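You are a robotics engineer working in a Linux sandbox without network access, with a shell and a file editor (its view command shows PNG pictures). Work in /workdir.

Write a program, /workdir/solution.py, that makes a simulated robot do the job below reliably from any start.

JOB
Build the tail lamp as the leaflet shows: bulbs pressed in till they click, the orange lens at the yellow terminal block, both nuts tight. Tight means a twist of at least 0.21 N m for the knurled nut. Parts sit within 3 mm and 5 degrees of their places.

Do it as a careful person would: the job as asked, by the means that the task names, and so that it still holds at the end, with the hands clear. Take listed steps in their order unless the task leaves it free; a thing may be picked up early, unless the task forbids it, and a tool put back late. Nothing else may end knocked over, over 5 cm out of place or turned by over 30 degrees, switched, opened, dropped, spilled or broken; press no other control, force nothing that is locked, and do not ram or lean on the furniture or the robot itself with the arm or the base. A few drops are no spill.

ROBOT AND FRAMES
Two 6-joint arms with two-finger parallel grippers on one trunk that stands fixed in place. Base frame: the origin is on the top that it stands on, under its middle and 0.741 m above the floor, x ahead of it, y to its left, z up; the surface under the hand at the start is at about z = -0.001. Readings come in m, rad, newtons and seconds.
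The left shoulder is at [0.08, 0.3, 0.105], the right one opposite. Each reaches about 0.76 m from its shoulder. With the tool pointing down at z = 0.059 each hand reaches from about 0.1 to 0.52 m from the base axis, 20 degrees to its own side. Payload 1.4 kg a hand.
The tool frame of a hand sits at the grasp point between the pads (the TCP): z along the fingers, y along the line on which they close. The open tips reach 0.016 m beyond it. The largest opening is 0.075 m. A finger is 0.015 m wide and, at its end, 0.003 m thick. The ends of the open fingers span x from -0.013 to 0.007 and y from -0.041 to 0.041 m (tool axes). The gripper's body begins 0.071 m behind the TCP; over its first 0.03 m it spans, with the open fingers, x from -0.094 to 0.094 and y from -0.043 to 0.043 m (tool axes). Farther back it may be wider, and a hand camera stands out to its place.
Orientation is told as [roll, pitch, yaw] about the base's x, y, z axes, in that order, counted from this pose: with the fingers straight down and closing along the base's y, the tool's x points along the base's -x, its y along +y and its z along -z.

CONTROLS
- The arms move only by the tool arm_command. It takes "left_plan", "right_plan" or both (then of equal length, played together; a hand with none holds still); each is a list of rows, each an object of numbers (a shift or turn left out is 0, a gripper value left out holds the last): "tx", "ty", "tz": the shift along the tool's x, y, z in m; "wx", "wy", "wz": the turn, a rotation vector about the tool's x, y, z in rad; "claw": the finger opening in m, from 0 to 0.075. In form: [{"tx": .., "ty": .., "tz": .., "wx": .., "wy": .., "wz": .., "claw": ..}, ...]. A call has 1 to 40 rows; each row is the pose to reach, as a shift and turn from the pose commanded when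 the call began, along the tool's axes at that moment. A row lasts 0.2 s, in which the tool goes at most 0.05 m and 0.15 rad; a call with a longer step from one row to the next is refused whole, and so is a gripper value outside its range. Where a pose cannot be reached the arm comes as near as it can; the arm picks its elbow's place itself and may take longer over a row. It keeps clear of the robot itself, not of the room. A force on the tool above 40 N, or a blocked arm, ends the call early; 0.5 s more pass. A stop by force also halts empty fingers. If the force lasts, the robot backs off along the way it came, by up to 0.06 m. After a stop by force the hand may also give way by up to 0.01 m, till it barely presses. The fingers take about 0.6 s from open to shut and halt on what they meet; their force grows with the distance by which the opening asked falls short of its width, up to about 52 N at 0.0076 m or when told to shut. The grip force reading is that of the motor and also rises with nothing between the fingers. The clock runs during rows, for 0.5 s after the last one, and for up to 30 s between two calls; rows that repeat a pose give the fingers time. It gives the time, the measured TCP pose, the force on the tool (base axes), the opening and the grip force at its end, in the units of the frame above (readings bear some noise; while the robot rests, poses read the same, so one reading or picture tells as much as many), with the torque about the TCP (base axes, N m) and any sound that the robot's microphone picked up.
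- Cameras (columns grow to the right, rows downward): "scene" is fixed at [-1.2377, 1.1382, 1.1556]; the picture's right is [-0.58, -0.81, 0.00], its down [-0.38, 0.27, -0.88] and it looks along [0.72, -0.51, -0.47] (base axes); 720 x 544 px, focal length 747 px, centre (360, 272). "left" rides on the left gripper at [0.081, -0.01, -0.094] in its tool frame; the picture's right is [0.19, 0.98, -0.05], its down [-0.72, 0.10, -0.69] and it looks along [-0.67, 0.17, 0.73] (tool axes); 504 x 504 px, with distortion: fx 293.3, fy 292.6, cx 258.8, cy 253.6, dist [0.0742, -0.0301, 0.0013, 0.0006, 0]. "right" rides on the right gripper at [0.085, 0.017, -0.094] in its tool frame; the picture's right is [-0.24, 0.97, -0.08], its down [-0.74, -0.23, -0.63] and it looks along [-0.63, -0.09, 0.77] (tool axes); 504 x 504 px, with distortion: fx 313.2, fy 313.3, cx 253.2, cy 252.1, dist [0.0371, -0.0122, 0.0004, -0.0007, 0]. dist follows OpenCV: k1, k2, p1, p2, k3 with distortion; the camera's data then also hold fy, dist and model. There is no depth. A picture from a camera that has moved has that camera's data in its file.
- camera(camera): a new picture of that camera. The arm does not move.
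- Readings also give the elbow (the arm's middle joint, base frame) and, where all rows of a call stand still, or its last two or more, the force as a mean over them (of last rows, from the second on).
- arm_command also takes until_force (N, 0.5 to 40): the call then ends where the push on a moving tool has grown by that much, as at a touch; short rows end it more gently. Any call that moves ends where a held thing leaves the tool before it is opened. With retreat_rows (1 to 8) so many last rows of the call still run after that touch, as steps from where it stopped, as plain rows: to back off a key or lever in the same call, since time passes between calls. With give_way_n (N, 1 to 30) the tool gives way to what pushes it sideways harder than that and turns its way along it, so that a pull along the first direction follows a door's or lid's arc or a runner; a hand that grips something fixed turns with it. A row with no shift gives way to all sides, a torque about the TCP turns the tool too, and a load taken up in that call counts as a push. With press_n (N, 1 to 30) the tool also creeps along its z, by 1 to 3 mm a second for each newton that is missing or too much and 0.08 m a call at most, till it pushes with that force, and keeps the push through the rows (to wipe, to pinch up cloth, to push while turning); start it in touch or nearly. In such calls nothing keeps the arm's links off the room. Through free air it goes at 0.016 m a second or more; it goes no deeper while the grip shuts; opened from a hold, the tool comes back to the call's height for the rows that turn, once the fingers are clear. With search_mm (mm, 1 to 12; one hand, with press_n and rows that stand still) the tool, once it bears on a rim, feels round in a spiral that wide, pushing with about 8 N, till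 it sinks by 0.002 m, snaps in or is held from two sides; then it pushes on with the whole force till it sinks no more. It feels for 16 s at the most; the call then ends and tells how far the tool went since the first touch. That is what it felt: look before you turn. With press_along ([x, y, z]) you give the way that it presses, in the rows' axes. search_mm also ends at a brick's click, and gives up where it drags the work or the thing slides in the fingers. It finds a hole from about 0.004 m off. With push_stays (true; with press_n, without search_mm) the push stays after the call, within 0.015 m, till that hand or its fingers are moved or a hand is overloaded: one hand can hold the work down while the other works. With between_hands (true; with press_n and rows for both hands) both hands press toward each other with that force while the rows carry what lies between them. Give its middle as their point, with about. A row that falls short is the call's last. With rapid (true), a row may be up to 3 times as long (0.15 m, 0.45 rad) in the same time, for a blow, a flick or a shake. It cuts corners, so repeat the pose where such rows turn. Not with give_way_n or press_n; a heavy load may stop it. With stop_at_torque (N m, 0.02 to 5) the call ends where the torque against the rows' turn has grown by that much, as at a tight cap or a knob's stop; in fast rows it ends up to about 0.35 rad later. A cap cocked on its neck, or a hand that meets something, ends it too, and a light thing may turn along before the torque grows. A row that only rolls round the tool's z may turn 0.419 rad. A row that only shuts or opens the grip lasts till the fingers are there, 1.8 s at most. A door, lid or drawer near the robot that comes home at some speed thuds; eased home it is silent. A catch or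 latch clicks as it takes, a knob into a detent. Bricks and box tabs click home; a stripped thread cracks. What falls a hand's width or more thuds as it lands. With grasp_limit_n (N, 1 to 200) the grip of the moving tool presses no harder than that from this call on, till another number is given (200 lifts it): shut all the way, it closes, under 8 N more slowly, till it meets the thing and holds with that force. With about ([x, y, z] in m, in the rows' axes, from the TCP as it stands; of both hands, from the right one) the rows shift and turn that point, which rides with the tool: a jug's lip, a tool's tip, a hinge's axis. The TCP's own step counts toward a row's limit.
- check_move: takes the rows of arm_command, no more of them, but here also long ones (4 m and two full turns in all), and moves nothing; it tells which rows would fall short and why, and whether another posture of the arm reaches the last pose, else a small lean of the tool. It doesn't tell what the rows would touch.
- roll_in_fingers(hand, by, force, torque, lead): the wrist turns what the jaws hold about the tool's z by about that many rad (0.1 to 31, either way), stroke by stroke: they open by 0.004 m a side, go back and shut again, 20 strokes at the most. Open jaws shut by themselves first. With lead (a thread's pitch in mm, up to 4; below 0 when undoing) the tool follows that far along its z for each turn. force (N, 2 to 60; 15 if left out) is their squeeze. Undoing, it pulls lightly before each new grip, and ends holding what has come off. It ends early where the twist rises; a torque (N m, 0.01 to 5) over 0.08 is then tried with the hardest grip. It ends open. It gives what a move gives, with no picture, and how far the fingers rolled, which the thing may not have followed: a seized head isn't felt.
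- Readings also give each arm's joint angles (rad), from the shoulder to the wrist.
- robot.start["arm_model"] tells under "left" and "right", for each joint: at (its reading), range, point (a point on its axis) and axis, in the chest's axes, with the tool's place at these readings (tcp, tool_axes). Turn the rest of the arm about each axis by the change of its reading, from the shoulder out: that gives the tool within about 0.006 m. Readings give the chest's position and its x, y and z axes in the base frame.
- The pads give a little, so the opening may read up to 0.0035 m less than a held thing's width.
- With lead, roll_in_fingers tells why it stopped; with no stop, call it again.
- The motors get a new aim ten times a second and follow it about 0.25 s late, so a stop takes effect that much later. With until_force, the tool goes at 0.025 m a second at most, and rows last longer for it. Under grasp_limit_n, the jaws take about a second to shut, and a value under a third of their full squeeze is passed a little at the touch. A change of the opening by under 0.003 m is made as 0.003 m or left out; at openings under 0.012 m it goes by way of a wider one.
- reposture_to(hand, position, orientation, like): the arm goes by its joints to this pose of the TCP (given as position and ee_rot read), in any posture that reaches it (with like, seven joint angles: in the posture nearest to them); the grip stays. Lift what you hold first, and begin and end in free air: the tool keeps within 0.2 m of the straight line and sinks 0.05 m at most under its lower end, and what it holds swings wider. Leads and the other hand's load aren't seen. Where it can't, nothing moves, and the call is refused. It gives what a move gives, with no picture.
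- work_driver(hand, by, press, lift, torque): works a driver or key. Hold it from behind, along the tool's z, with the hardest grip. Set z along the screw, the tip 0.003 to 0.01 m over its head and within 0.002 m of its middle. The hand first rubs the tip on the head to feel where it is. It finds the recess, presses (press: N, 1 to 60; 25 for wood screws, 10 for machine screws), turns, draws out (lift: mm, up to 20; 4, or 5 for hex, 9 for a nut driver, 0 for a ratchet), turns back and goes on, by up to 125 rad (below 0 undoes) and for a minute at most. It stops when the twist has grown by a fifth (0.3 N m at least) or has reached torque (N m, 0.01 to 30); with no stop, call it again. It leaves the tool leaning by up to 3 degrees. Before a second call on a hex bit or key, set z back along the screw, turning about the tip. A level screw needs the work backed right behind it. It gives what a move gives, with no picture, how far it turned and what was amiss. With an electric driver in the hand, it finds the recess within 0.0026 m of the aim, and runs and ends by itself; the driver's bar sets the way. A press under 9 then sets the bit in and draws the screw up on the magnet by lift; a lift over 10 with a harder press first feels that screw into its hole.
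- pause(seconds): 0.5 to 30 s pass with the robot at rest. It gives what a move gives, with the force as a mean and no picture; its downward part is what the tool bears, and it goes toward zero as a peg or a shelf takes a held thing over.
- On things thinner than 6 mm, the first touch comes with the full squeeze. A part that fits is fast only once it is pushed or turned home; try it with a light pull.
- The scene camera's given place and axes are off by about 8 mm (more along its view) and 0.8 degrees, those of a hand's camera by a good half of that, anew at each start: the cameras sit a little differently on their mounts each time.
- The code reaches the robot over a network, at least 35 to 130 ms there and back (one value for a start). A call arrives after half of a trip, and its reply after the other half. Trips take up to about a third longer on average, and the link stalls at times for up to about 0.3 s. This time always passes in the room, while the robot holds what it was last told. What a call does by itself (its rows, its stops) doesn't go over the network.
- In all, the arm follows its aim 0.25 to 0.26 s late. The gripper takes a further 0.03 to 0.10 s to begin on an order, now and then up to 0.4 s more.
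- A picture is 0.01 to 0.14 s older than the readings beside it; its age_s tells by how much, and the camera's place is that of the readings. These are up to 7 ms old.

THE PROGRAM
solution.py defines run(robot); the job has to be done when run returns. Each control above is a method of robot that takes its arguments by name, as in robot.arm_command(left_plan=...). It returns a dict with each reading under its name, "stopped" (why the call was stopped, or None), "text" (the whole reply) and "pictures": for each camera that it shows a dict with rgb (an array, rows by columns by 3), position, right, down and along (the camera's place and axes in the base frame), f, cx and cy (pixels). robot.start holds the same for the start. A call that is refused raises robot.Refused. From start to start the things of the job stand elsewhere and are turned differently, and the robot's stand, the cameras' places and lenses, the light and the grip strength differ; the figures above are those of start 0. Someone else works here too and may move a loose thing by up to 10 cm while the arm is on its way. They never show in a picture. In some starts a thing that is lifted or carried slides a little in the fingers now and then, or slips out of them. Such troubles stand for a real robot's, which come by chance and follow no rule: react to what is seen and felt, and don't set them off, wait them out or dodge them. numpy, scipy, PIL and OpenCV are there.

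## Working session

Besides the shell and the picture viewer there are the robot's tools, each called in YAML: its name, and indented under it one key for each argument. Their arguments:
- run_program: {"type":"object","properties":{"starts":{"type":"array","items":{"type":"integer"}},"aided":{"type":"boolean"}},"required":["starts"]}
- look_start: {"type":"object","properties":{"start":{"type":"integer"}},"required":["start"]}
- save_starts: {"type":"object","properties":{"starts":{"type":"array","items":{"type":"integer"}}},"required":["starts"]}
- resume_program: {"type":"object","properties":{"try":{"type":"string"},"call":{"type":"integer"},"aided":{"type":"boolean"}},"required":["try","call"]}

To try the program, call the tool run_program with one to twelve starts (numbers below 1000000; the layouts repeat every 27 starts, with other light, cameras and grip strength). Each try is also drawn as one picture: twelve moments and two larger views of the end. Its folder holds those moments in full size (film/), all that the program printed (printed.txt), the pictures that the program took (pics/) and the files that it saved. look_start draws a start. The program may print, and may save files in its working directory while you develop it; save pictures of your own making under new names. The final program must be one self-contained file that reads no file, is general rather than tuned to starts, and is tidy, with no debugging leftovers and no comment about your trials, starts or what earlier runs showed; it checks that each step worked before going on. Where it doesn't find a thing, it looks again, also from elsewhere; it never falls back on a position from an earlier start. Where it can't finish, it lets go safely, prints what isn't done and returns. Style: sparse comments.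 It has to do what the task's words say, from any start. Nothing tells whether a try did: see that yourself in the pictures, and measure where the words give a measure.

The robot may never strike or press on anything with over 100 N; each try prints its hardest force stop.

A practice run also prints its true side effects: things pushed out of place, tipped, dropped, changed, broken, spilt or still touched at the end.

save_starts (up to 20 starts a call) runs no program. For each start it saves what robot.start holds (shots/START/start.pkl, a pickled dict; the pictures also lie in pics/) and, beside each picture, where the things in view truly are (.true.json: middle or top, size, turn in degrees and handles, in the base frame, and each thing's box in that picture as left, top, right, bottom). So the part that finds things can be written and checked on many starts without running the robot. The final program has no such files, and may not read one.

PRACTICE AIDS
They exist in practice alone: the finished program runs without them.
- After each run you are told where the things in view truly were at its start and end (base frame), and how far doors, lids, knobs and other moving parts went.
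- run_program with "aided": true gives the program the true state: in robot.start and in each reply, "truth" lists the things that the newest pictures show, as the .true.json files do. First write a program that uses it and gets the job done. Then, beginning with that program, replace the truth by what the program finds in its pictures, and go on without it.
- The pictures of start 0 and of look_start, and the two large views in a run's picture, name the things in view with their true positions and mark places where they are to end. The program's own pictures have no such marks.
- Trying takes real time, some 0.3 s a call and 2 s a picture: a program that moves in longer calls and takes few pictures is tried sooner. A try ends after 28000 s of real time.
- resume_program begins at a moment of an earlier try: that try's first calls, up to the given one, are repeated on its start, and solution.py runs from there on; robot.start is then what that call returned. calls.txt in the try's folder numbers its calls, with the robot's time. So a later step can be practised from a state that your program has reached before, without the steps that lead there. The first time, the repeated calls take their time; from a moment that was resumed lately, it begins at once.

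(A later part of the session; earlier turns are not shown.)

```bash
cd /workdir && cat src/a_geom.py src/b_shapes.py
```

```text
"""Builds the tail lamp: reflector, bulbs, gasket, lenses, bezel, nuts.

The arms first calibrate themselves against the housing. From then on every part is located by
fitting its outline to the hand cameras' pictures: where it lies, in the hand, and in its seat.
"""
import itertools

import cv2
import numpy as np
from numpy.linalg import inv, norm
from scipy.linalg import block_diag
from scipy.optimize import least_squares
from scipy.spatial.transform import Rotation

cv2.setNumThreads(1)
RNG = np.random.default_rng(0)
MM = 0.001
X, Y, Z = np.eye(3)
FINGERS_DOWN = np.diag([-1.0, 1.0, -1.0])


class Setback(Exception):
    """A step went wrong in a way that another attempt may mend."""


class Lost(Setback):
    """A part is not where, or not as, it was thought to be."""

    def __init__(self, thing, how):
        super().__init__(f'the {thing.name} {how}')
        self.thing = thing


# ---------------------------------------------------------------- geometry

def turn(v):
    return Rotation.from_rotvec(v).as_matrix()


def about(axis, angle):
    return turn(np.multiply.outer(angle, axis))


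def turn_of(R):
    return Rotation.from_matrix(R[..., :3, :3]).as_rotvec()


def unit(v):
    return v / (norm(v, axis=-1, keepdims=True) + 1e-12)


def between(a, b):
    return np.arccos(np.clip((unit(a) * unit(b)).sum(-1), -1, 1))


def swing(a, b):
    """The shortest turn that takes direction a to direction b."""
    return turn(unit(np.cross(a, b + 1e-7 * (X + Y))) * np.asarray(between(a, b))[..., None])


def pose(p=np.zeros(3), R=np.eye(3)):
    p = np.asarray(p, float)
    T = np.zeros(np.broadcast_shapes(p.shape[:-1], R.shape[:-2]) + (4, 4))
    T[..., :3, :3], T[..., :3, 3], T[..., 3, 3] = R, p, 1
    return T


def put(T, P):
    P = np.asarray(P, float)
    if P.ndim == 1:
        return T[..., :3, :3] @ P + T[..., :3, 3]
    return P @ np.swapaxes(T[..., :3, :3], -1, -2) + T[..., None, :3, 3]


def twist(x, pivot):
    """The motion that shifts the pivot by x[:3] and turns about it by x[3:]."""
    R = turn(x[..., 3:])
    return pose(pivot + x[..., :3] - R @ pivot, R)


def twist_of(T, pivot):
    return np.concatenate([put(T, pivot) - pivot, turn_of(T)], -1)


def shifted(T, d):
    return pose(d) @ T


def line(A, B, step=0.01):
    """Poses on the straight way from A to B, without A."""
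    x = twist_of(B @ inv(A), A[:3, 3])
    n = int(max(norm(x[:3]), 0.2 * norm(x[3:])) / step) + 1
    return twist(np.outer(np.arange(1, n + 1) / n, x), A[:3, 3]) @ A


def grid(*axes):
    return np.stack(np.meshgrid(*axes, indexing='ij'), -1).reshape(-1, len(axes))


def ring(r, z, n=8):
    a = np.arange(n) * 2 * np.pi / n
    return np.c_[r * np.cos(a), r * np.sin(a), np.full(n, z)]


def to_segment(P, a, b):
    u = np.clip(((P - a) * (b - a)).sum(-1) / ((b - a) ** 2).sum(-1), 0, 1)
    return norm(P - a - u[..., None] * (b - a), axis=-1)


# ---------------------------------------------------------------- shapes, in mm at nominal size

def circle(centre, r):
    a = np.linspace(0, 2 * np.pi, int(10 + 1.1 * r), endpoint=False)
    N = np.c_[np.cos(a), np.sin(a), 0 * a]
    return np.asarray(centre) + r * N, N


def along_rim(N):
    return N[:, [1, 0, 2]] * [-1, 1, 0]


def stroke(a, b, n):
    a, b = np.array(a, float), np.array(b, float)
    return a + np.outer((np.arange(n) + 0.5) / n, b - a), np.tile(unit(b - a), (n, 1))


def joined(pieces):
    return tuple(np.concatenate(column) for column in zip(*pieces))


def span(start, step, low, high):
    step = np.where(np.abs(step) < 1e-9, 1e-9, step)
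    a, b = (low - start) / step, (high - start) / step
    return np.minimum(a, b), np.maximum(a, b)


def chord(start, step, r):
    a, b = (step ** 2).sum(-1) + 1e-12, step @ start
    root = np.sqrt(np.maximum(b * b - a * (start @ start - r * r), 0))
    return (-b - root) / a, (-b + root) / a


def overlap(*spans):
    """Where rays from the eye (0) to their points (1) are inside all of the spans."""
    low, high = np.max([s[0] for s in spans], 0), np.min([s[1] for s in spans], 0)
    return np.maximum(low, 0), np.minimum(high, 1)


def outside(a, b):
    return np.hypot(np.maximum(a, 0), np.maximum(b, 0)) + np.minimum(np.maximum(a, b), 0)


class Drum:
    def __init__(self, r, z0, z1, x=0.0, rims=(0, 1), bore=0.0):
        self.r, self.z, self.c, self.rims, self.bore = r, (z0, z1), np.array([x, 0.0]), rims, bore

    def edges(self, eye):
        d = eye[:2] - self.c
        half = np.arccos(min(1, self.r / (norm(d) + 1e-9)))
        pieces = []
        for a in np.arctan2(d[1], d[0]) + np.array([-half, half]):
            x, y = self.c + self.r * np.array([np.cos(a), np.sin(a)])
            count = int((self.z[1] - self.z[0]) * norm(d) / norm(eye - [*self.c, self.z[0]]) / 2) if half else 0
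            pieces.append(stroke((x, y, self.z[0]), (x, y, self.z[1]), count))
        for end in self.rims:
            for r in filter(None, (self.r, self.bore)):
                P, N = circle([*self.c, self.z[end]], r)
                pieces.append((P, along_rim(N)))
        return joined(pieces)

    def hides(self, eye, P):
        d = P - eye
        low, high = overlap(chord(eye[:2] - self.c, d[:, :2], self.r - 0.2),
                            span(eye[2], d[:, 2], self.z[0] + 0.2, self.z[1] - 0.2))
        return low < high

    def distance(self, P):
        return outside(norm(P[..., :2] - self.c, axis=-1) - self.r,
                       np.maximum(self.z[0] - P[..., 2], P[..., 2] - self.z[1]))


class Ball:
    """A sphere or the cap of one above a floor; with some fullness its outline is that of a barrel."""

    def __init__(self, r, z, floor=-np.inf, fullness=0.0):
        self.r, self.c, self.floor, self.fullness = r, z * Z, floor, fullness

    def edges(self, eye):
        e = eye - self.c
        k = min(self.r / norm(e), 0.99)
        R, N = swing(Z, e), circle(0 * Z, 2 * self.r)[1]
        n = (N * np.sqrt(1 - k * k) + k * Z) @ R.T
        parts = np.c_[norm(n[:, :2], axis=1), np.abs(n[:, 2])] + 1e-9
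        power = 2 - self.fullness
        gain = (parts / norm(parts, power, axis=1, keepdims=True)) ** (power - 1) / parts
        P = self.c + self.r * n * gain[:, [0, 0, 1]]
        keep = P[:, 2] > self.floor
        return P[keep], (along_rim(N) @ R.T)[keep]

    def hides(self, eye, P):
        d = P - eye
        low, high = overlap(chord(eye - self.c, d, self.r - 0.2), span(eye[2], d[:, 2], self.floor + 0.2, 1e9))
        return low < high

    def distance(self, P):
        return np.maximum(norm(P - self.c, axis=-1) - self.r, self.floor - P[..., 2])


class Slab:
    """A flat block with rounded corners and holes along its middle line. Lips are holes that show no wall."""

    def __init__(self, a, b, z0, z1, corner=0.5, at=(0, 0), holes=(), lips=(), rims=(0, 1), step=7.0):
        self.half, self.z, self.corner, self.c = np.array([a, b]), (z0, z1), corner, np.array(at, float)
        self.holes, self.lips, self.rims = holes, lips, rims
        pieces = []
        for sign in (1, -1):
            for p, q in (((a - corner, b, 0), (corner - a, b, 0)), ((a, corner - b, 0), (a, b - corner, 0))):
                length = norm(np.subtract(p, q))
                P, T = stroke(sign * np.array(p), sign * np.array(q), int(length / step + min(length / 8, 4)) + 1)
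                pieces.append((P, -along_rim(T)))
        if corner > 4:
            N = circle(0 * Z, 2)[1] @ about(Z, np.pi / 12)
            pieces.append((np.sign(N) * [a - corner, b - corner, 0] + corner * N, N))
        for x, r in (*holes, *lips):
            P, N = circle(x * X, r)
            pieces.append((P, -N))
        P, self.N = joined(pieces)
        self.wall = (z1 - z0) * (np.arange(len(P), 0, -1) > sum(len(circle(Z, r)[0]) for _, r in lips))
        self.P = P + [*at, 0]

    def edges(self, eye):
        ray = eye - self.P - self.z[1] * Z
        wall_px = 290 * self.wall * (ray * self.N).sum(1) / (ray ** 2).sum(1)
        pieces = [(self.P[:0], self.N[:0])]
        for end in self.rims:
            facing = (eye[2] > self.z[end]) == bool(end)
            keep = (wall_px > 1.8) | (facing & (wall_px < 0.9))
            pieces.append((self.P[keep] + self.z[end] * Z, along_rim(self.N[keep])))
        return joined(pieces)

    def hides(self, eye, P):
        d = P - eye
        inner = self.half - 0.3 * self.corner - 0.2
        low, high = overlap(*(span(eye[i] - self.c[i], d[:, i], -inner[i], inner[i]) for i in (0, 1)),
                            span(eye[2], d[:, 2], self.z[0] + 0.1, self.z[1] - 0.1))
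        hidden = low < high
        ends = eye[:2] - self.c + np.stack([low, high])[..., None] * d[:, :2]
        for x, r in self.holes:
            hidden &= (norm(ends - [x, 0], axis=-1) > r + 0.2).any(0)
        for x, r in self.lips:
            hidden &= norm(ends[0] - [x, 0], axis=-1) > r + 0.2
        return hidden

    def distance(self, P):
        q = np.abs(P[..., :2] - self.c) - self.half + self.corner
        return outside(outside(q[..., 0], q[..., 1]) - self.corner,
                       np.maximum(self.z[0] - P[..., 2], P[..., 2] - self.z[1]))


SOCKETS, STUDS = (-56.0, 0.0, 56.0), (-112.0, 112.0)
DECK, STUD_TOP, BOARD = 25.0, 55.0, 8.0
GLASS, GLASS_R = 25.7, 11.0
LEAFLET_LEAN = np.radians(60)
BLOCK = np.array([-82.5, -38.0, 20.0])
STUD_HOLES = [(x, 3.25) for x in STUDS]
SHAPES = {
    'housing': [Slab(131, 30, 0, DECK, 8.4, holes=[(x, 7.45) for x in SOCKETS], rims=(1,))]
               + [Drum(2.85, DECK, STUD_TOP - 1.5, x, rims=()) for x in STUDS],
    'block': [Slab(16.5, 8, 3, BLOCK[2], at=BLOCK[:2], rims=()), Slab(13, 3, 9, 12, at=(BLOCK[0], -49), rims=())],
    'board': [Slab(204.3, 124.3, 0, 0.3, rims=(1,), step=9), Slab(210, 130, -BOARD, 0, rims=())],
    'holders': [Slab(13.5, 13.5, 0, 9, at=(-110, y), rims=()) for y in (-55, 0, 55)],
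    'leaflet': [Slab(a, b, -3, 0, at=(0, y), rims=(1,), step=20)
                for a, b, y in ((210, 151, 151), (67.5, 132, 142), (204, 44, 142))],
    'reflector': [Slab(128, 28, 0, 4, 8.5, holes=STUD_HOLES + [(x, 9) for x in SOCKETS])],
    'gasket': [Slab(128, 28, 0, 6, 8.5, holes=STUD_HOLES + [(x, 21) for x in SOCKETS])],
    'bezel': [Slab(128, 28, 0, 5, 8.5, holes=STUD_HOLES, lips=[(x, r) for x in SOCKETS for r in (21.7, 24.2)])],
    'lens': [Drum(20.3, 0, 6.5, rims=(0,)), Drum(24.5, 6.5, 9), Drum(20.5, 9, 22), Ball(38, -10, 22)],
    'bulb': [Drum(7, 0, 16, rims=(0,)), Ball(GLASS_R, GLASS, fullness=0.2)],
    'glass': [Ball(GLASS_R, 0)],
    'nut': [Drum(8, 0, 5.5, rims=(0,)), Drum(13, 5.5, 16, bore=2.8)],
}
MIDDLE_AND_REACH = {'housing': (20, 140), 'block': (20, 115), 'board': (0, 250), 'holders': (0, 145),
                    'leaflet': (0, 380), 'reflector': (2, 132), 'gasket': (3, 132), 'bezel': (2, 132),
                    'lens': (14, 27), 'bulb': (GLASS, 27), 'glass': (0, 12), 'nut': (10, 16)}
PLATES = ('reflector', 'gasket', 'bezel')
LOAD_BALLS = {'lens': np.array([(x, y, 12, 14) for x in (-9, 9) for y in (-9, 9)]), 'nut': np.array([(0, 0, 8, 15)]),
              'bulb': np.array([(0, 0, GLASS, GLASS_R), (0, 0, 6, 9)]),
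              **dict.fromkeys(PLATES, grid(range(-120, 121, 20), (-22, 0, 22), (3,), (7,)))}
WEIGHT = {'reflector': 1.6, 'bezel': 0.7, 'gasket': 0.2}  # N


class Thing:
    def __init__(self, kind, T, k, name=None):
        self.kind, self.k, self.name, self.shape = kind, k, name or kind, SHAPES[kind]
        self.carrier, self.relative, self.seat = None, T, None

    @property
    def T(self):
        return self.carrier.T @ self.relative if self.carrier else self.relative

    @T.setter
    def T(self, T):
        self.relative = inv(self.carrier.T) @ T if self.carrier else T

    def ride(self, carrier):
        """From now on the thing moves with the carrier, or by itself if that is None."""
        self.carrier, self.T = carrier, self.T
        return self

    def at(self, P):
        return put(self.T, np.asarray(P) * self.k)

    def local(self, P):
        return (P - self.T[:3, 3]) @ self.T[:3, :3] / self.k

    @property
    def pivot(self):
        return self.at(MIDDLE_AND_REACH[self.kind][0] * Z)

    @property
    def reach(self):
        return MIDDLE_AND_REACH[self.kind][1] * self.k

    @property
    def axis(self):
        return self.T[:3, 2]

    def hides(self, eye, P):
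        eye, P = self.local(eye), self.local(P)
        return np.any([part.hides(eye, P) for part in self.shape], 0)

    def edges(self, eye):
        P, tangent = joined([part.edges(self.local(eye)) for part in self.shape])
        P = self.at(P)
        seen = ~self.hides(eye, P)
        return P[seen], tangent[seen] @ self.T[:3, :3].T

    def distance(self, P):
        P = self.local(P)
        return self.k * np.min([part.distance(P) for part in self.shape], 0)


# The hand, in mm in the tool's frame; a finger's y counts outward from its pad.
TIP, PAD = 0.016, 0.0115 * Z
FINGER_SECTIONS = [(16.5, -5, 3), (-6, -23, 6.5), (-30, -50, 17), (-44, -76, 24), (-51, -93, 29), (-63, -93, 29)]
FINGER_BALLS = np.array(
    [(x, 1.5, 14.5, 1.6) for x in (5.5, 1.5, -3)] + [(x, 2, 9, 2.2) for x in (5, -1, -7)]
    + [(x, 2.5, 2, 2.7) for x in (4.5, -4, -12.5)] + [(x, 3, -7, 3.5) for x in (4, -8, -20)]
    + [(x, 5.5, -19, 6) for x in (2, -13, -28)] + [(x, 9, -35, 10) for x in (-2, -23, -44)]
    + [(x, y, -56, 8) for x in (0, -30, -60, -86) for y in (6, 21)])
BODY_BALLS = np.array([(x, y, -75, 13) for x in (-4, -40, -76) for y in (-31, 0, 31)]
                      + [(-44, 0, z, 33) for z in (-105, -135, -170)] + [(10, 0, -121, 12), (45, 0, -116, 14)])


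def hand_balls(gap):
    fingers = [(FINGER_BALLS * MM + [0, gap / 2, 0, 0]) * [1, side, 1, 1] for side in (1, -1)]
    return np.vstack(fingers + [BODY_BALLS * MM])


def hand_hulls(gap):
    rings = [grid((7.3, x), (0, y), (z,)) * MM + gap / 2 * Y for z, x, y in FINGER_SECTIONS]
    hulls = [np.vstack(pair) * [1, side, 1] for pair in zip(rings, rings[1:]) for side in (1, -1)]
    return hulls + [grid((11, -90), (-48, 48), (-60, -87)) * MM]
```

```bash
cd /workdir && cat src/e_cell.py
```

```text
# ---------------------------------------------------------------- the two arms among the things

def bearing(azimuth, tilt):
    return np.array([np.cos(azimuth) * np.sin(tilt), np.sin(azimuth) * np.sin(tilt), np.cos(tilt)])


class Cell:
    """Where things are, and how to move and look without touching them."""
    BLIND_FLOOR = 0.09

    def __init__(self, robot):
        self.robot = robot
        self.left, self.right = self.arms = Arm(robot, 'left'), Arm(robot, 'right')
        self.k = MM
        self.things = []
        self.housing = self.board = self.leaflet = None
        self.floor = self.BLIND_FLOOR
        self.racks, self.last_seen, self.failed_grips = {}, {}, []

    def other(self, arm):
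        return self.right if arm is self.left else self.left

    @property
    def table(self):
        return self.board.at(-BOARD * Z)[2]

    def ground(self, P):
        """The height of the table, the board or the lamp's plates under each of the points."""
        heights = np.full(len(P), self.table)
        for thing in [self.board] + [part for part in self.lamp if part.kind in ('housing', *PLATES)]:
            slab = thing.shape[thing is self.board]
            over = (np.abs(thing.local(P)[:, :2]) < slab.half).all(1)
            heights[over] = thing.at(slab.z[1] * Z)[2]
        return heights

    def add(self, kind, T, name=None):
        self.things.append(Thing(kind, T, self.k, name))
        return self.things[-1]

    def forget(self, thing):
        if thing in self.things:
            self.last_seen[thing.name] = thing.T
            self.things.remove(thing)

    def loaded_balls(self, arm, q, gap):
        centres, radii = arm.balls(q, gap)
        if arm.held is None:
            return centres, radii
        load = LOAD_BALLS[arm.held.kind] * self.k
        held = put(arm.grip, load[:, :3])
        sway = 0.1 * norm(held - PAD, axis=1)
        return np.concatenate([centres, put(arm.tool_at(q), held)], -2), np.r_[radii, load[:, 3] + sway]

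    def clearance(self, arm, q, gap, ignore=(), floor=None, loaded=True):
        """The least room round the arm for each of the postures q; room round the robot itself counts less."""
        centres, radii = self.loaded_balls(arm, q, gap) if loaded else arm.balls(q, gap)
        room = (centres[..., 2] - radii)[:, radii < 0.04].min(1) - (self.floor if floor is None else floor)
        for thing in self.things:
            if thing is not arm.held and thing not in ignore:
                near = norm(centres - thing.pivot, axis=-1) < thing.reach + 0.07
                gaps = np.full(near.shape, 0.07)
                gaps[near] = thing.distance(centres[near])
                room = np.minimum(room, (gaps - radii).min(1))
        upper = put(arm.links(q)[1], arm.points[1:3])
        hand = radii < 0.04
        own = to_segment(centres[:, hand], upper[:, :1], upper[:, 1:]) - 0.046
        foot = to_segment(centres[:, hand], arm.base, arm.base + 0.1 * Z) - 0.065
        mast = to_segment(centres, 0 * Z, Z) - 0.065
        room = np.min([room, (np.minimum(own, foot) - radii[hand]).min(1), (mast - radii).min(1)], 0)
        theirs, their_radii = self.other(arm).claimed()
        pick = lambda r: (r > 0.005) | (np.arange(len(r)) % 3 == 0)
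        mine, its = pick(radii), pick(their_radii)
        apart = norm(centres[:, mine, None] - theirs[its], axis=-1) - radii[mine, None] - their_radii[its]
        return np.minimum(room, apart.min((1, 2)) - 0.02)

    def route(self, arm, goal, gap):
        """A clear way in joint space, over raised waypoints if need be."""
        floor = min(self.floor, arm.tool[2, 3] - 0.03, arm.tool_at(goal)[2, 3] - 0.03)
        ends = self.clearance(arm, np.array([arm.q, goal]), gap, floor=floor)

        def raised(q, by):
            return arm.feasible(arm.joints_for(shifted(arm.tool_at(q), by * Z)), 0.03)

        def detours():
            yield []
            for up, down in ((0.02, 0), (0, 0.02), (0.04, 0), (0, 0.04), (0.04, 0.02), (0.05, 0.05), (0.08, 0.08),
                             (0.13, 0.13)):
                yield [raised(arm.q, up), raised(goal, down)]
            for _ in range(60):
                middle = (arm.q + goal) / 2 + RNG.normal(size=6) * 0.35
                yield [raised(arm.q, RNG.uniform(0, 0.06)), raised(middle, 0.05), raised(goal, RNG.uniform(0, 0.06))]

        best, refusals = (-0.008, None), 0
        for via in detours():
            stops = [arm.q] + via + [goal]
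            way = np.vstack([np.linspace(a, b, int(np.abs(b - a).max() / 0.04) + 2) for a, b in zip(stops, stops[1:])])
            gone = np.r_[0, np.cumsum(np.abs(np.diff(way, axis=0)).max(1))]
            wanted = np.minimum(0.014, np.minimum(ends[0] + 0.05 * gone, ends[1] + 0.05 * (gone[-1] - gone)) - 0.002)
            spare = (self.clearance(arm, way, gap, floor=floor) - wanted).min()
            if spare > best[0]:
                if arm.allows(way[1:]):
                    best = (spare, way)
                else:
                    refusals += 1
            if best[0] >= 0 or refusals > 3:
                break
        return best[1]

    def travel(self, arm, goals, gap=None):
        """Goes to the first of the postures that a clear way leads to, and returns its index."""
        arm.trim = np.eye(4)
        for index, goal in enumerate(np.reshape(goals, (-1, 6))[:6]):
            way = self.route(arm, goal, max(arm.gap, gap or 0))
            if way is not None:
                arm.bias = arm.burden(goal)
                if not arm.follow(way, 0.12 if arm.held else 0.17, claw=gap):
                    raise Setback(f'the {arm.side} arm was stopped on its way')
                return index
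        raise Setback(f'the {arm.side} arm has no clear way')

    def park(self, arm):
        side = np.sign(arm.base[1])
        headings = side * np.array([0.9, 0.6, 1.2]) if arm is self.left else np.array([0.2, 0, -0.3])
        R = about(Z, headings)
        goals = arm.joints_for(pose(arm.base + R @ [0.25, 0, 0.13], R @ FINGERS_DOWN))
        if np.abs(goals - arm.q).max(1).min() > 0.1:
            self.travel(arm, goals)

    def blank_view(self, arm, picture):
        view = View(picture)
        view.arm, view.q, view.gap = arm, arm.q + arm.play, arm.gap
        view.T = arm.tool @ arm.mount
        for hull in hand_hulls(arm.gap):
            view.blank(put(arm.tool, hull), arm.mask_margin)
        return view

    def photo(self, arm):
        for each in self.arms:
            each.rest()
        picture = self.robot.camera(camera=arm.side)['pictures'][arm.side]
        view, other = self.blank_view(arm, picture), self.other(arm)
        for hull in hand_hulls(other.gap):
            view.blank(put(other.tool, hull), 4)
        for centre, r in zip(*other.balls(other.q, other.gap)):
            if r > 0.011:
                view.blank(centre + r * circle(0 * Z, 1)[1] @ swing(Z, centre - view.eye).T, 1)
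        return view

    def vantages(self, arm, points, toward, distance, loose=0.3, ignore=()):
        """Postures from which the camera sees the points from about that side and distance, the best first."""
        points = np.reshape(points, (-1, 3))
        target, n = points.mean(0), 7000
        sides = unit(unit(toward) + RNG.normal(size=(n, 3)) * RNG.uniform(0.05, 0.9, (n, 1)))
        stretch, off = RNG.normal(size=n) * 0.2, RNG.normal(size=(n, 3)) * [0.2, 0.15, 0]
        rays = unit([0, -0.36, 1] + off)
        cameras = pose(target + sides * distance * np.exp(stretch)[:, None],
                       turn(sides * RNG.uniform(-np.pi, np.pi, (n, 1))) @ swing(rays, -sides))
        q = arm.joints_for(cameras @ inv(arm.mount))
        cost = (between(sides, toward) / loose) ** 2 + (stretch / 0.2) ** 2 + (norm(off, axis=1) / 0.3) ** 2
        cost += 0.3 * ((q - arm.q) ** 2).sum(1)
        keep = np.flatnonzero(arm.leeway(q) > 0.08)
        frame = self.blank_view(arm, self.robot.start['pictures'][arm.side])
        roomy = cv2.erode(frame.free, np.ones((21, 21), np.uint8))
        cost[keep] += 12 * (1 - roomy[frame.cells(frame.lens(put(inv(cameras[keep]), points)))].mean(1))
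        keep, chosen = keep[np.argsort(cost[keep])], []
        for first in range(0, len(keep), 60):
            batch = keep[first:first + 60]
            chosen += list(batch[self.clearance(arm, q[batch], arm.gap) > 0.014])
            if len(chosen) > 40:
                break
        blockers = [thing for thing in self.things if thing not in ignore]
        centres, radii = self.other(arm).claimed()
        for i in chosen[:60]:
            frame.T = cameras[i]
            past_arm = (to_segment(centres, frame.eye, points[:, None]) > radii).all(1)
            cost[i] += 8 * (1 - (past_arm & unhidden(frame, points, blockers)).mean())
        found = q[sorted(chosen[:60], key=lambda i: cost[i])]
        if len(found) < 4 and distance < 0.36:
            aside = bearing(RNG.uniform(0, 2 * np.pi), 1.2) + unit(toward)
            return np.vstack([found, self.vantages(arm, points, aside, 1.15 * distance, loose, ignore)])
        return found

    def look(self, arm, points, toward=Z, distance=0.2, **options):
        self.travel(arm, self.vantages(arm, points, toward, distance, **options))
        return self.photo(arm)

    def camera_doubt(self, view, joints=np.eye(6) * 0.002 ** 2):
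        J = view.arm.jacobian(view.q, view.eye)
        return J @ joints @ J.T + spread(0.3 * MM, 0.3 * MM, 0.001, 0.001)

    @property
    def lamp(self):
        return [thing for thing in self.things if self.housing in (thing, thing.carrier)]

    def anchor(self, views, loose={}):
        """Fits the cameras, the lamp and the loose things, which are given with their doubts, to the pictures."""
        doubts = {view: self.camera_doubt(view) * (0.02 if view.arm.placed else 1) for view in views}
        for part in self.lamp:
            part.relative, doubts[part] = part.seat, spread(0.3 * MM, 0.1 * MM, 0.001, 0.002)
        fit([self.board, *self.lamp, *loose], views, self.things, {**doubts, **loose}, (4, 3, 2, 1.5))
        for view in views:
            arm = view.arm
            arm.trim, arm.placed = view.T @ inv(arm.tool @ arm.mount) @ arm.trim, True

    def register(self, view, landmarks, doubt):
        """Finds the camera's pose from the landmarks in its picture; returns their support and its covariance."""
        start, results = view.T, []
        for M in [np.eye(4)] + likely_motions(landmarks, [view], landmarks, doubt, view.eye):
            view.T = inv(M) @ start
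            left = fit(landmarks, [view], self.things, {view: 4 * doubt})[view]
            shares, counts = np.array([support(thing, [view], self.things) for thing in landmarks]).T
            results.append(((shares - 0.25) @ counts, shares @ counts / (counts.sum() + 10), view.T, left))
        _, share, view.T, left = max(results, key=lambda result: result[0])
        return share, left


class Calibration:
    """Finds the housing and its board and, from views of them, the errors of the joints and camera mounts."""
    OFFSETS = [0.003, 0.012, 0.012, 0.04, 0.035, 0.045]
    STAND = [0.01, 0.005, 0.003, 0.006, 0.018, 0.015]
    MOUNT = np.diag([0.003, 0.003, 0.006, 0.007, 0.007, 0.007]) ** 2

    def __init__(self, cell):
        self.cell, self.views, self.sightings = cell, [], []
        self.mounts = {}
        for arm in cell.arms:
            R = np.kron(np.eye(2), arm.mount[:3, :3])
            self.mounts[arm] = (arm.mount, R @ self.MOUNT @ R.T)
        self.x = np.zeros(41)

    def run(self):
        cell = self.cell
        self.find_housing()
        for arm in cell.arms:
            home = np.arctan2(*(arm.base - cell.housing.pivot)[1::-1])
            cell.park(cell.other(arm))
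            for azimuth, tilt, distance, x, y in self.tour(arm):
                spots = cell.housing.pivot + [x, y, 0] + np.outer([-0.09, 0, 0.09], cell.housing.T[:3, 0])
                self.sight(cell.look(arm, spots, bearing(home + azimuth, tilt), distance))
            arm.mask_margin = 2
            if cell.board is None:
                self.find_board()
            self.refine()
        for arm in cell.arms:
            if sum(view.arm is arm for view, *_ in self.sightings) < 5:
                raise Setback(f'the {arm.side} arm could not be calibrated')

    def tour(self, arm):
        if arm is self.cell.left:
            return [(0, 0.4, 0.25, 0, 0), (1.3, 0.5, 0.25, 0, 0), (-1.3, 0.4, 0.27, 0, 0.03), (0.5, 0.8, 0.2, 0.04, 0),
                    (0.6, 0.4, 0.3, 0.08, 0.14), (-1.5, 0.8, 0.2, 0, 0), (1.8, 0.8, 0.22, 0, 0.05),
                    (0, 0, 0.18, 0, -0.03), (2.0, 0.4, 0.27, 0.06, 0.15), (-0.7, 0.5, 0.28, 0.05, 0.12)]
        return [(0, 0.5, 0.27, 0, 0), (0.8, 0.7, 0.26, 0, 0), (-0.8, 0.7, 0.26, 0.02, 0), (0, 1.0, 0.3, 0.03, 0),
                (0, 0.3, 0.2, 0, -0.06), (0.6, 1.0, 0.22, 0, -0.03), (-0.7, 1.0, 0.22, 0.02, -0.03),
                (0.1, 0.75, 0.36, 0.04, -0.03), (-1.4, 0.4, 0.24, 0.03, -0.05), (1.4, 0.4, 0.24, 0.03, -0.05)]

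    def find_housing(self):
        cell = self.cell
        housing = Thing('housing', np.eye(4), MM)
        for x, y in ((0.26, 0.17), (0.3, 0.3), (0.28, 0.05), (0.38, 0.17), (0.25, 0.42), (0.2, 0.15)):
            view = cell.look(cell.left, grid((x - 0.05, x + 0.05), (y - 0.15, y, y + 0.15), (0.02,)), Z, 0.3)
            places = grid(x + np.arange(-0.12, 0.12, 0.005), y + np.arange(-0.14, 0.14, 0.005), (0.003,))
            guesses = []
            for yaw in np.radians(np.arange(-130, -49, 4)):
                housing.T = pose(R=about(Z, yaw))
                scores = sweep(housing, places, [view], [], 4, tile=0.3)
                guesses += [(scores[i], pose(places[i], about(Z, yaw))) for i in peaks(places, scores, 0.025, 3)]
            doubt, starts = spread(0.008, 0.018, 0.04, 0.03), []
            for housing.T in best_of(guesses, 8):
                starts += [M @ housing.T for M in likely_motions([housing], [view], [], doubt, housing.pivot, count=2)]
            if best_fit(housing, starts, [view], [], doubt) > 0.6 and support(housing, [view], [])[1] > 120:
                cell.housing = housing
                cell.things.append(housing)
                self.origin = pose(housing.T[:3, 3], about(Z, np.arctan2(housing.T[1, 0], housing.T[0, 0])))
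                cell.leaflet = cell.add('leaflet', self.origin @ pose([0.05, 0.235, -0.01], about(X, LEAFLET_LEAN)))
                self.views.append(view)
                self.record(view)
                return self.solve()
        raise Setback('the housing was not found')

    def find_board(self):
        cell = self.cell
        views = [view for view, *_ in self.sightings]
        board, mat, guesses = Thing('board', cell.housing.T, cell.k), SHAPES['board'][0], []
        places = cell.housing.at(grid(np.arange(-120, 120, 4), np.arange(-120, 120, 4), (0,)))
        for yaw in np.radians(np.arange(-9, 10, 3)):
            poses, scores = pose(places, about(Z, yaw) @ cell.housing.T[:3, :3]), 0
            inner, outer = (put(poses, (mat.P + d * mat.N)[::3] * cell.k) for d in (-6, 6))
            for view in views:
                a, b = (greenness(view.image[view.cells(view.project(P))]) for P in (inner, outer))
                scores = scores + (np.clip(a - b, -0.2, 0.2) * view.sees(outer) * view.sees(inner)).sum(1)
            guesses.append((scores.max(), poses[scores.argmax()]))
        board.T = max(guesses, key=lambda guess: guess[0])[1]
        for view in self.views:
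            view.T = view.arm.tool_at(view.q) @ view.arm.mount
        doubts = {board: spread(0.005, 0, 0, 0.03), **dict.fromkeys(self.views, spread(0.003, 0.003, 0.012, 0.012))}
        fit([cell.housing, board], self.views, cell.things, doubts, (9, 7, 5, 3, 2))
        if support(board, views, cell.things)[0] < 0.4:
            raise Setback('the board was not found')
        cell.board = board
        cell.things.append(board)

    @property
    def landmarks(self):
        return [thing for thing in (self.cell.housing, self.cell.board) if thing]

    def sight(self, view):
        self.views.append(view)
        q = view.q + view.arm.sag(view.q)
        poses = np.array([self.seen_from_housing(x, view.arm, q) for x in self.x + 1e-5 * np.eye(len(self.x))])
        poses[:, :3, 3] *= self.cell.k
        J = twist_of(self.cell.housing.T @ poses @ inv(view.T), view.eye).T / 1e-5
        doubt = 2 * J @ self.covariance @ J.T + 4 * self.cell.camera_doubt(view)
        self.cell.register(view, self.landmarks, doubt)
        self.record(view)
        self.solve()

    def record(self, view):
        cell = self.cell
        share, count = support(cell.housing, [view], cell.things)
        if share < 0.55 or count < (30 if cell.board else 80):
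            return
        left = fit(self.landmarks, [view], cell.things, {view: spread(0.02, 0.02, 0.1, 0.1)}, (2, 1.5))[view]
        relative = inv(cell.housing.T) @ view.T
        relative[:3, 3] /= cell.k
        doubt = left + cell.camera_doubt(view, np.eye(6) * 0.0012 ** 2)
        self.sightings.append((view, view.q + view.arm.sag(view.q), relative, inv(np.linalg.cholesky(doubt))))

    def unpack(self, x):
        housing = twist(np.r_[x[:3], 0, 0, x[3]], self.origin[:3, 3]) @ self.origin
        return housing, MM * (1 + x[4]), dict(zip(self.cell.arms, x[5:].reshape(2, 3, 6)))

    def chain(self, arm, errors):
        mount = self.mounts[arm][0]
        return twist(errors[0], arm.base), errors[1], twist(errors[2], mount[:3, 3]) @ mount

    def seen_from_housing(self, x, arm, q):
        housing, k, errors = self.unpack(x)
        stand, offset, mount = self.chain(arm, errors[arm])
        relative = inv(housing) @ stand @ arm.forward(q + offset) @ mount
        relative[:3, 3] /= k
        return relative

    def misfit(self, x):
        housing, k, errors = self.unpack(x)
        terms = [x[:4] / 0.1, [(housing[2, 3] - 0.004) / 0.015, x[4] / 0.05]]
        for arm, error in errors.items():
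            stand, offset, mount = self.chain(arm, error)
            terms += [error[0] / self.STAND, error[1] / self.OFFSETS,
                      np.linalg.solve(np.linalg.cholesky(self.mounts[arm][1]), error[2])]
            own = [sighting[1:] for sighting in self.sightings if sighting[0].arm is arm]
            if own:
                q, relative, white = map(np.array, zip(*own))
                relative[:, :3, 3] *= k
                seen, expected = housing @ relative, stand @ arm.forward(q + offset) @ mount
                miss = np.einsum('nij,nj->ni', white, np.c_[(seen - expected)[:, :3, 3], turn_of(seen @ inv(expected))])
                terms.append((miss / (1 + (miss ** 2).sum(1, keepdims=True) / 25) ** 0.35).ravel())
        return np.concatenate(terms)

    def solve(self):
        cell = self.cell
        result = least_squares(self.misfit, self.x, x_scale=0.01, max_nfev=25, ftol=1e-4)
        self.x, self.covariance = result.x, inv(result.jac.T @ result.jac)
        housing, k, errors = self.unpack(self.x)
        if cell.board:
            relative = inv(cell.housing.T) @ cell.board.T
            cell.board.T, cell.board.k = housing @ pose(relative[:3, 3] * k / cell.k, relative[:3, :3]), k
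        cell.housing.T, cell.housing.k, cell.k = housing, k, k
        for arm in cell.arms:
            arm.stand, arm.offset, arm.mount = self.chain(arm, errors[arm])

    def refine(self):
        cell = self.cell
        for _ in range(2):
            for view in self.views:
                view.T = view.arm.tool_at(view.q) @ view.arm.mount
            doubts = {view: spread(0.005, 0.005, 0.02, 0.02) for view in self.views}
            fit(self.landmarks, self.views, cell.things, {cell.board: spread(0.003, 0, 0, 0.01), **doubts})
            self.sightings = []
            for view in self.views:
                self.record(view)
            self.solve()
```

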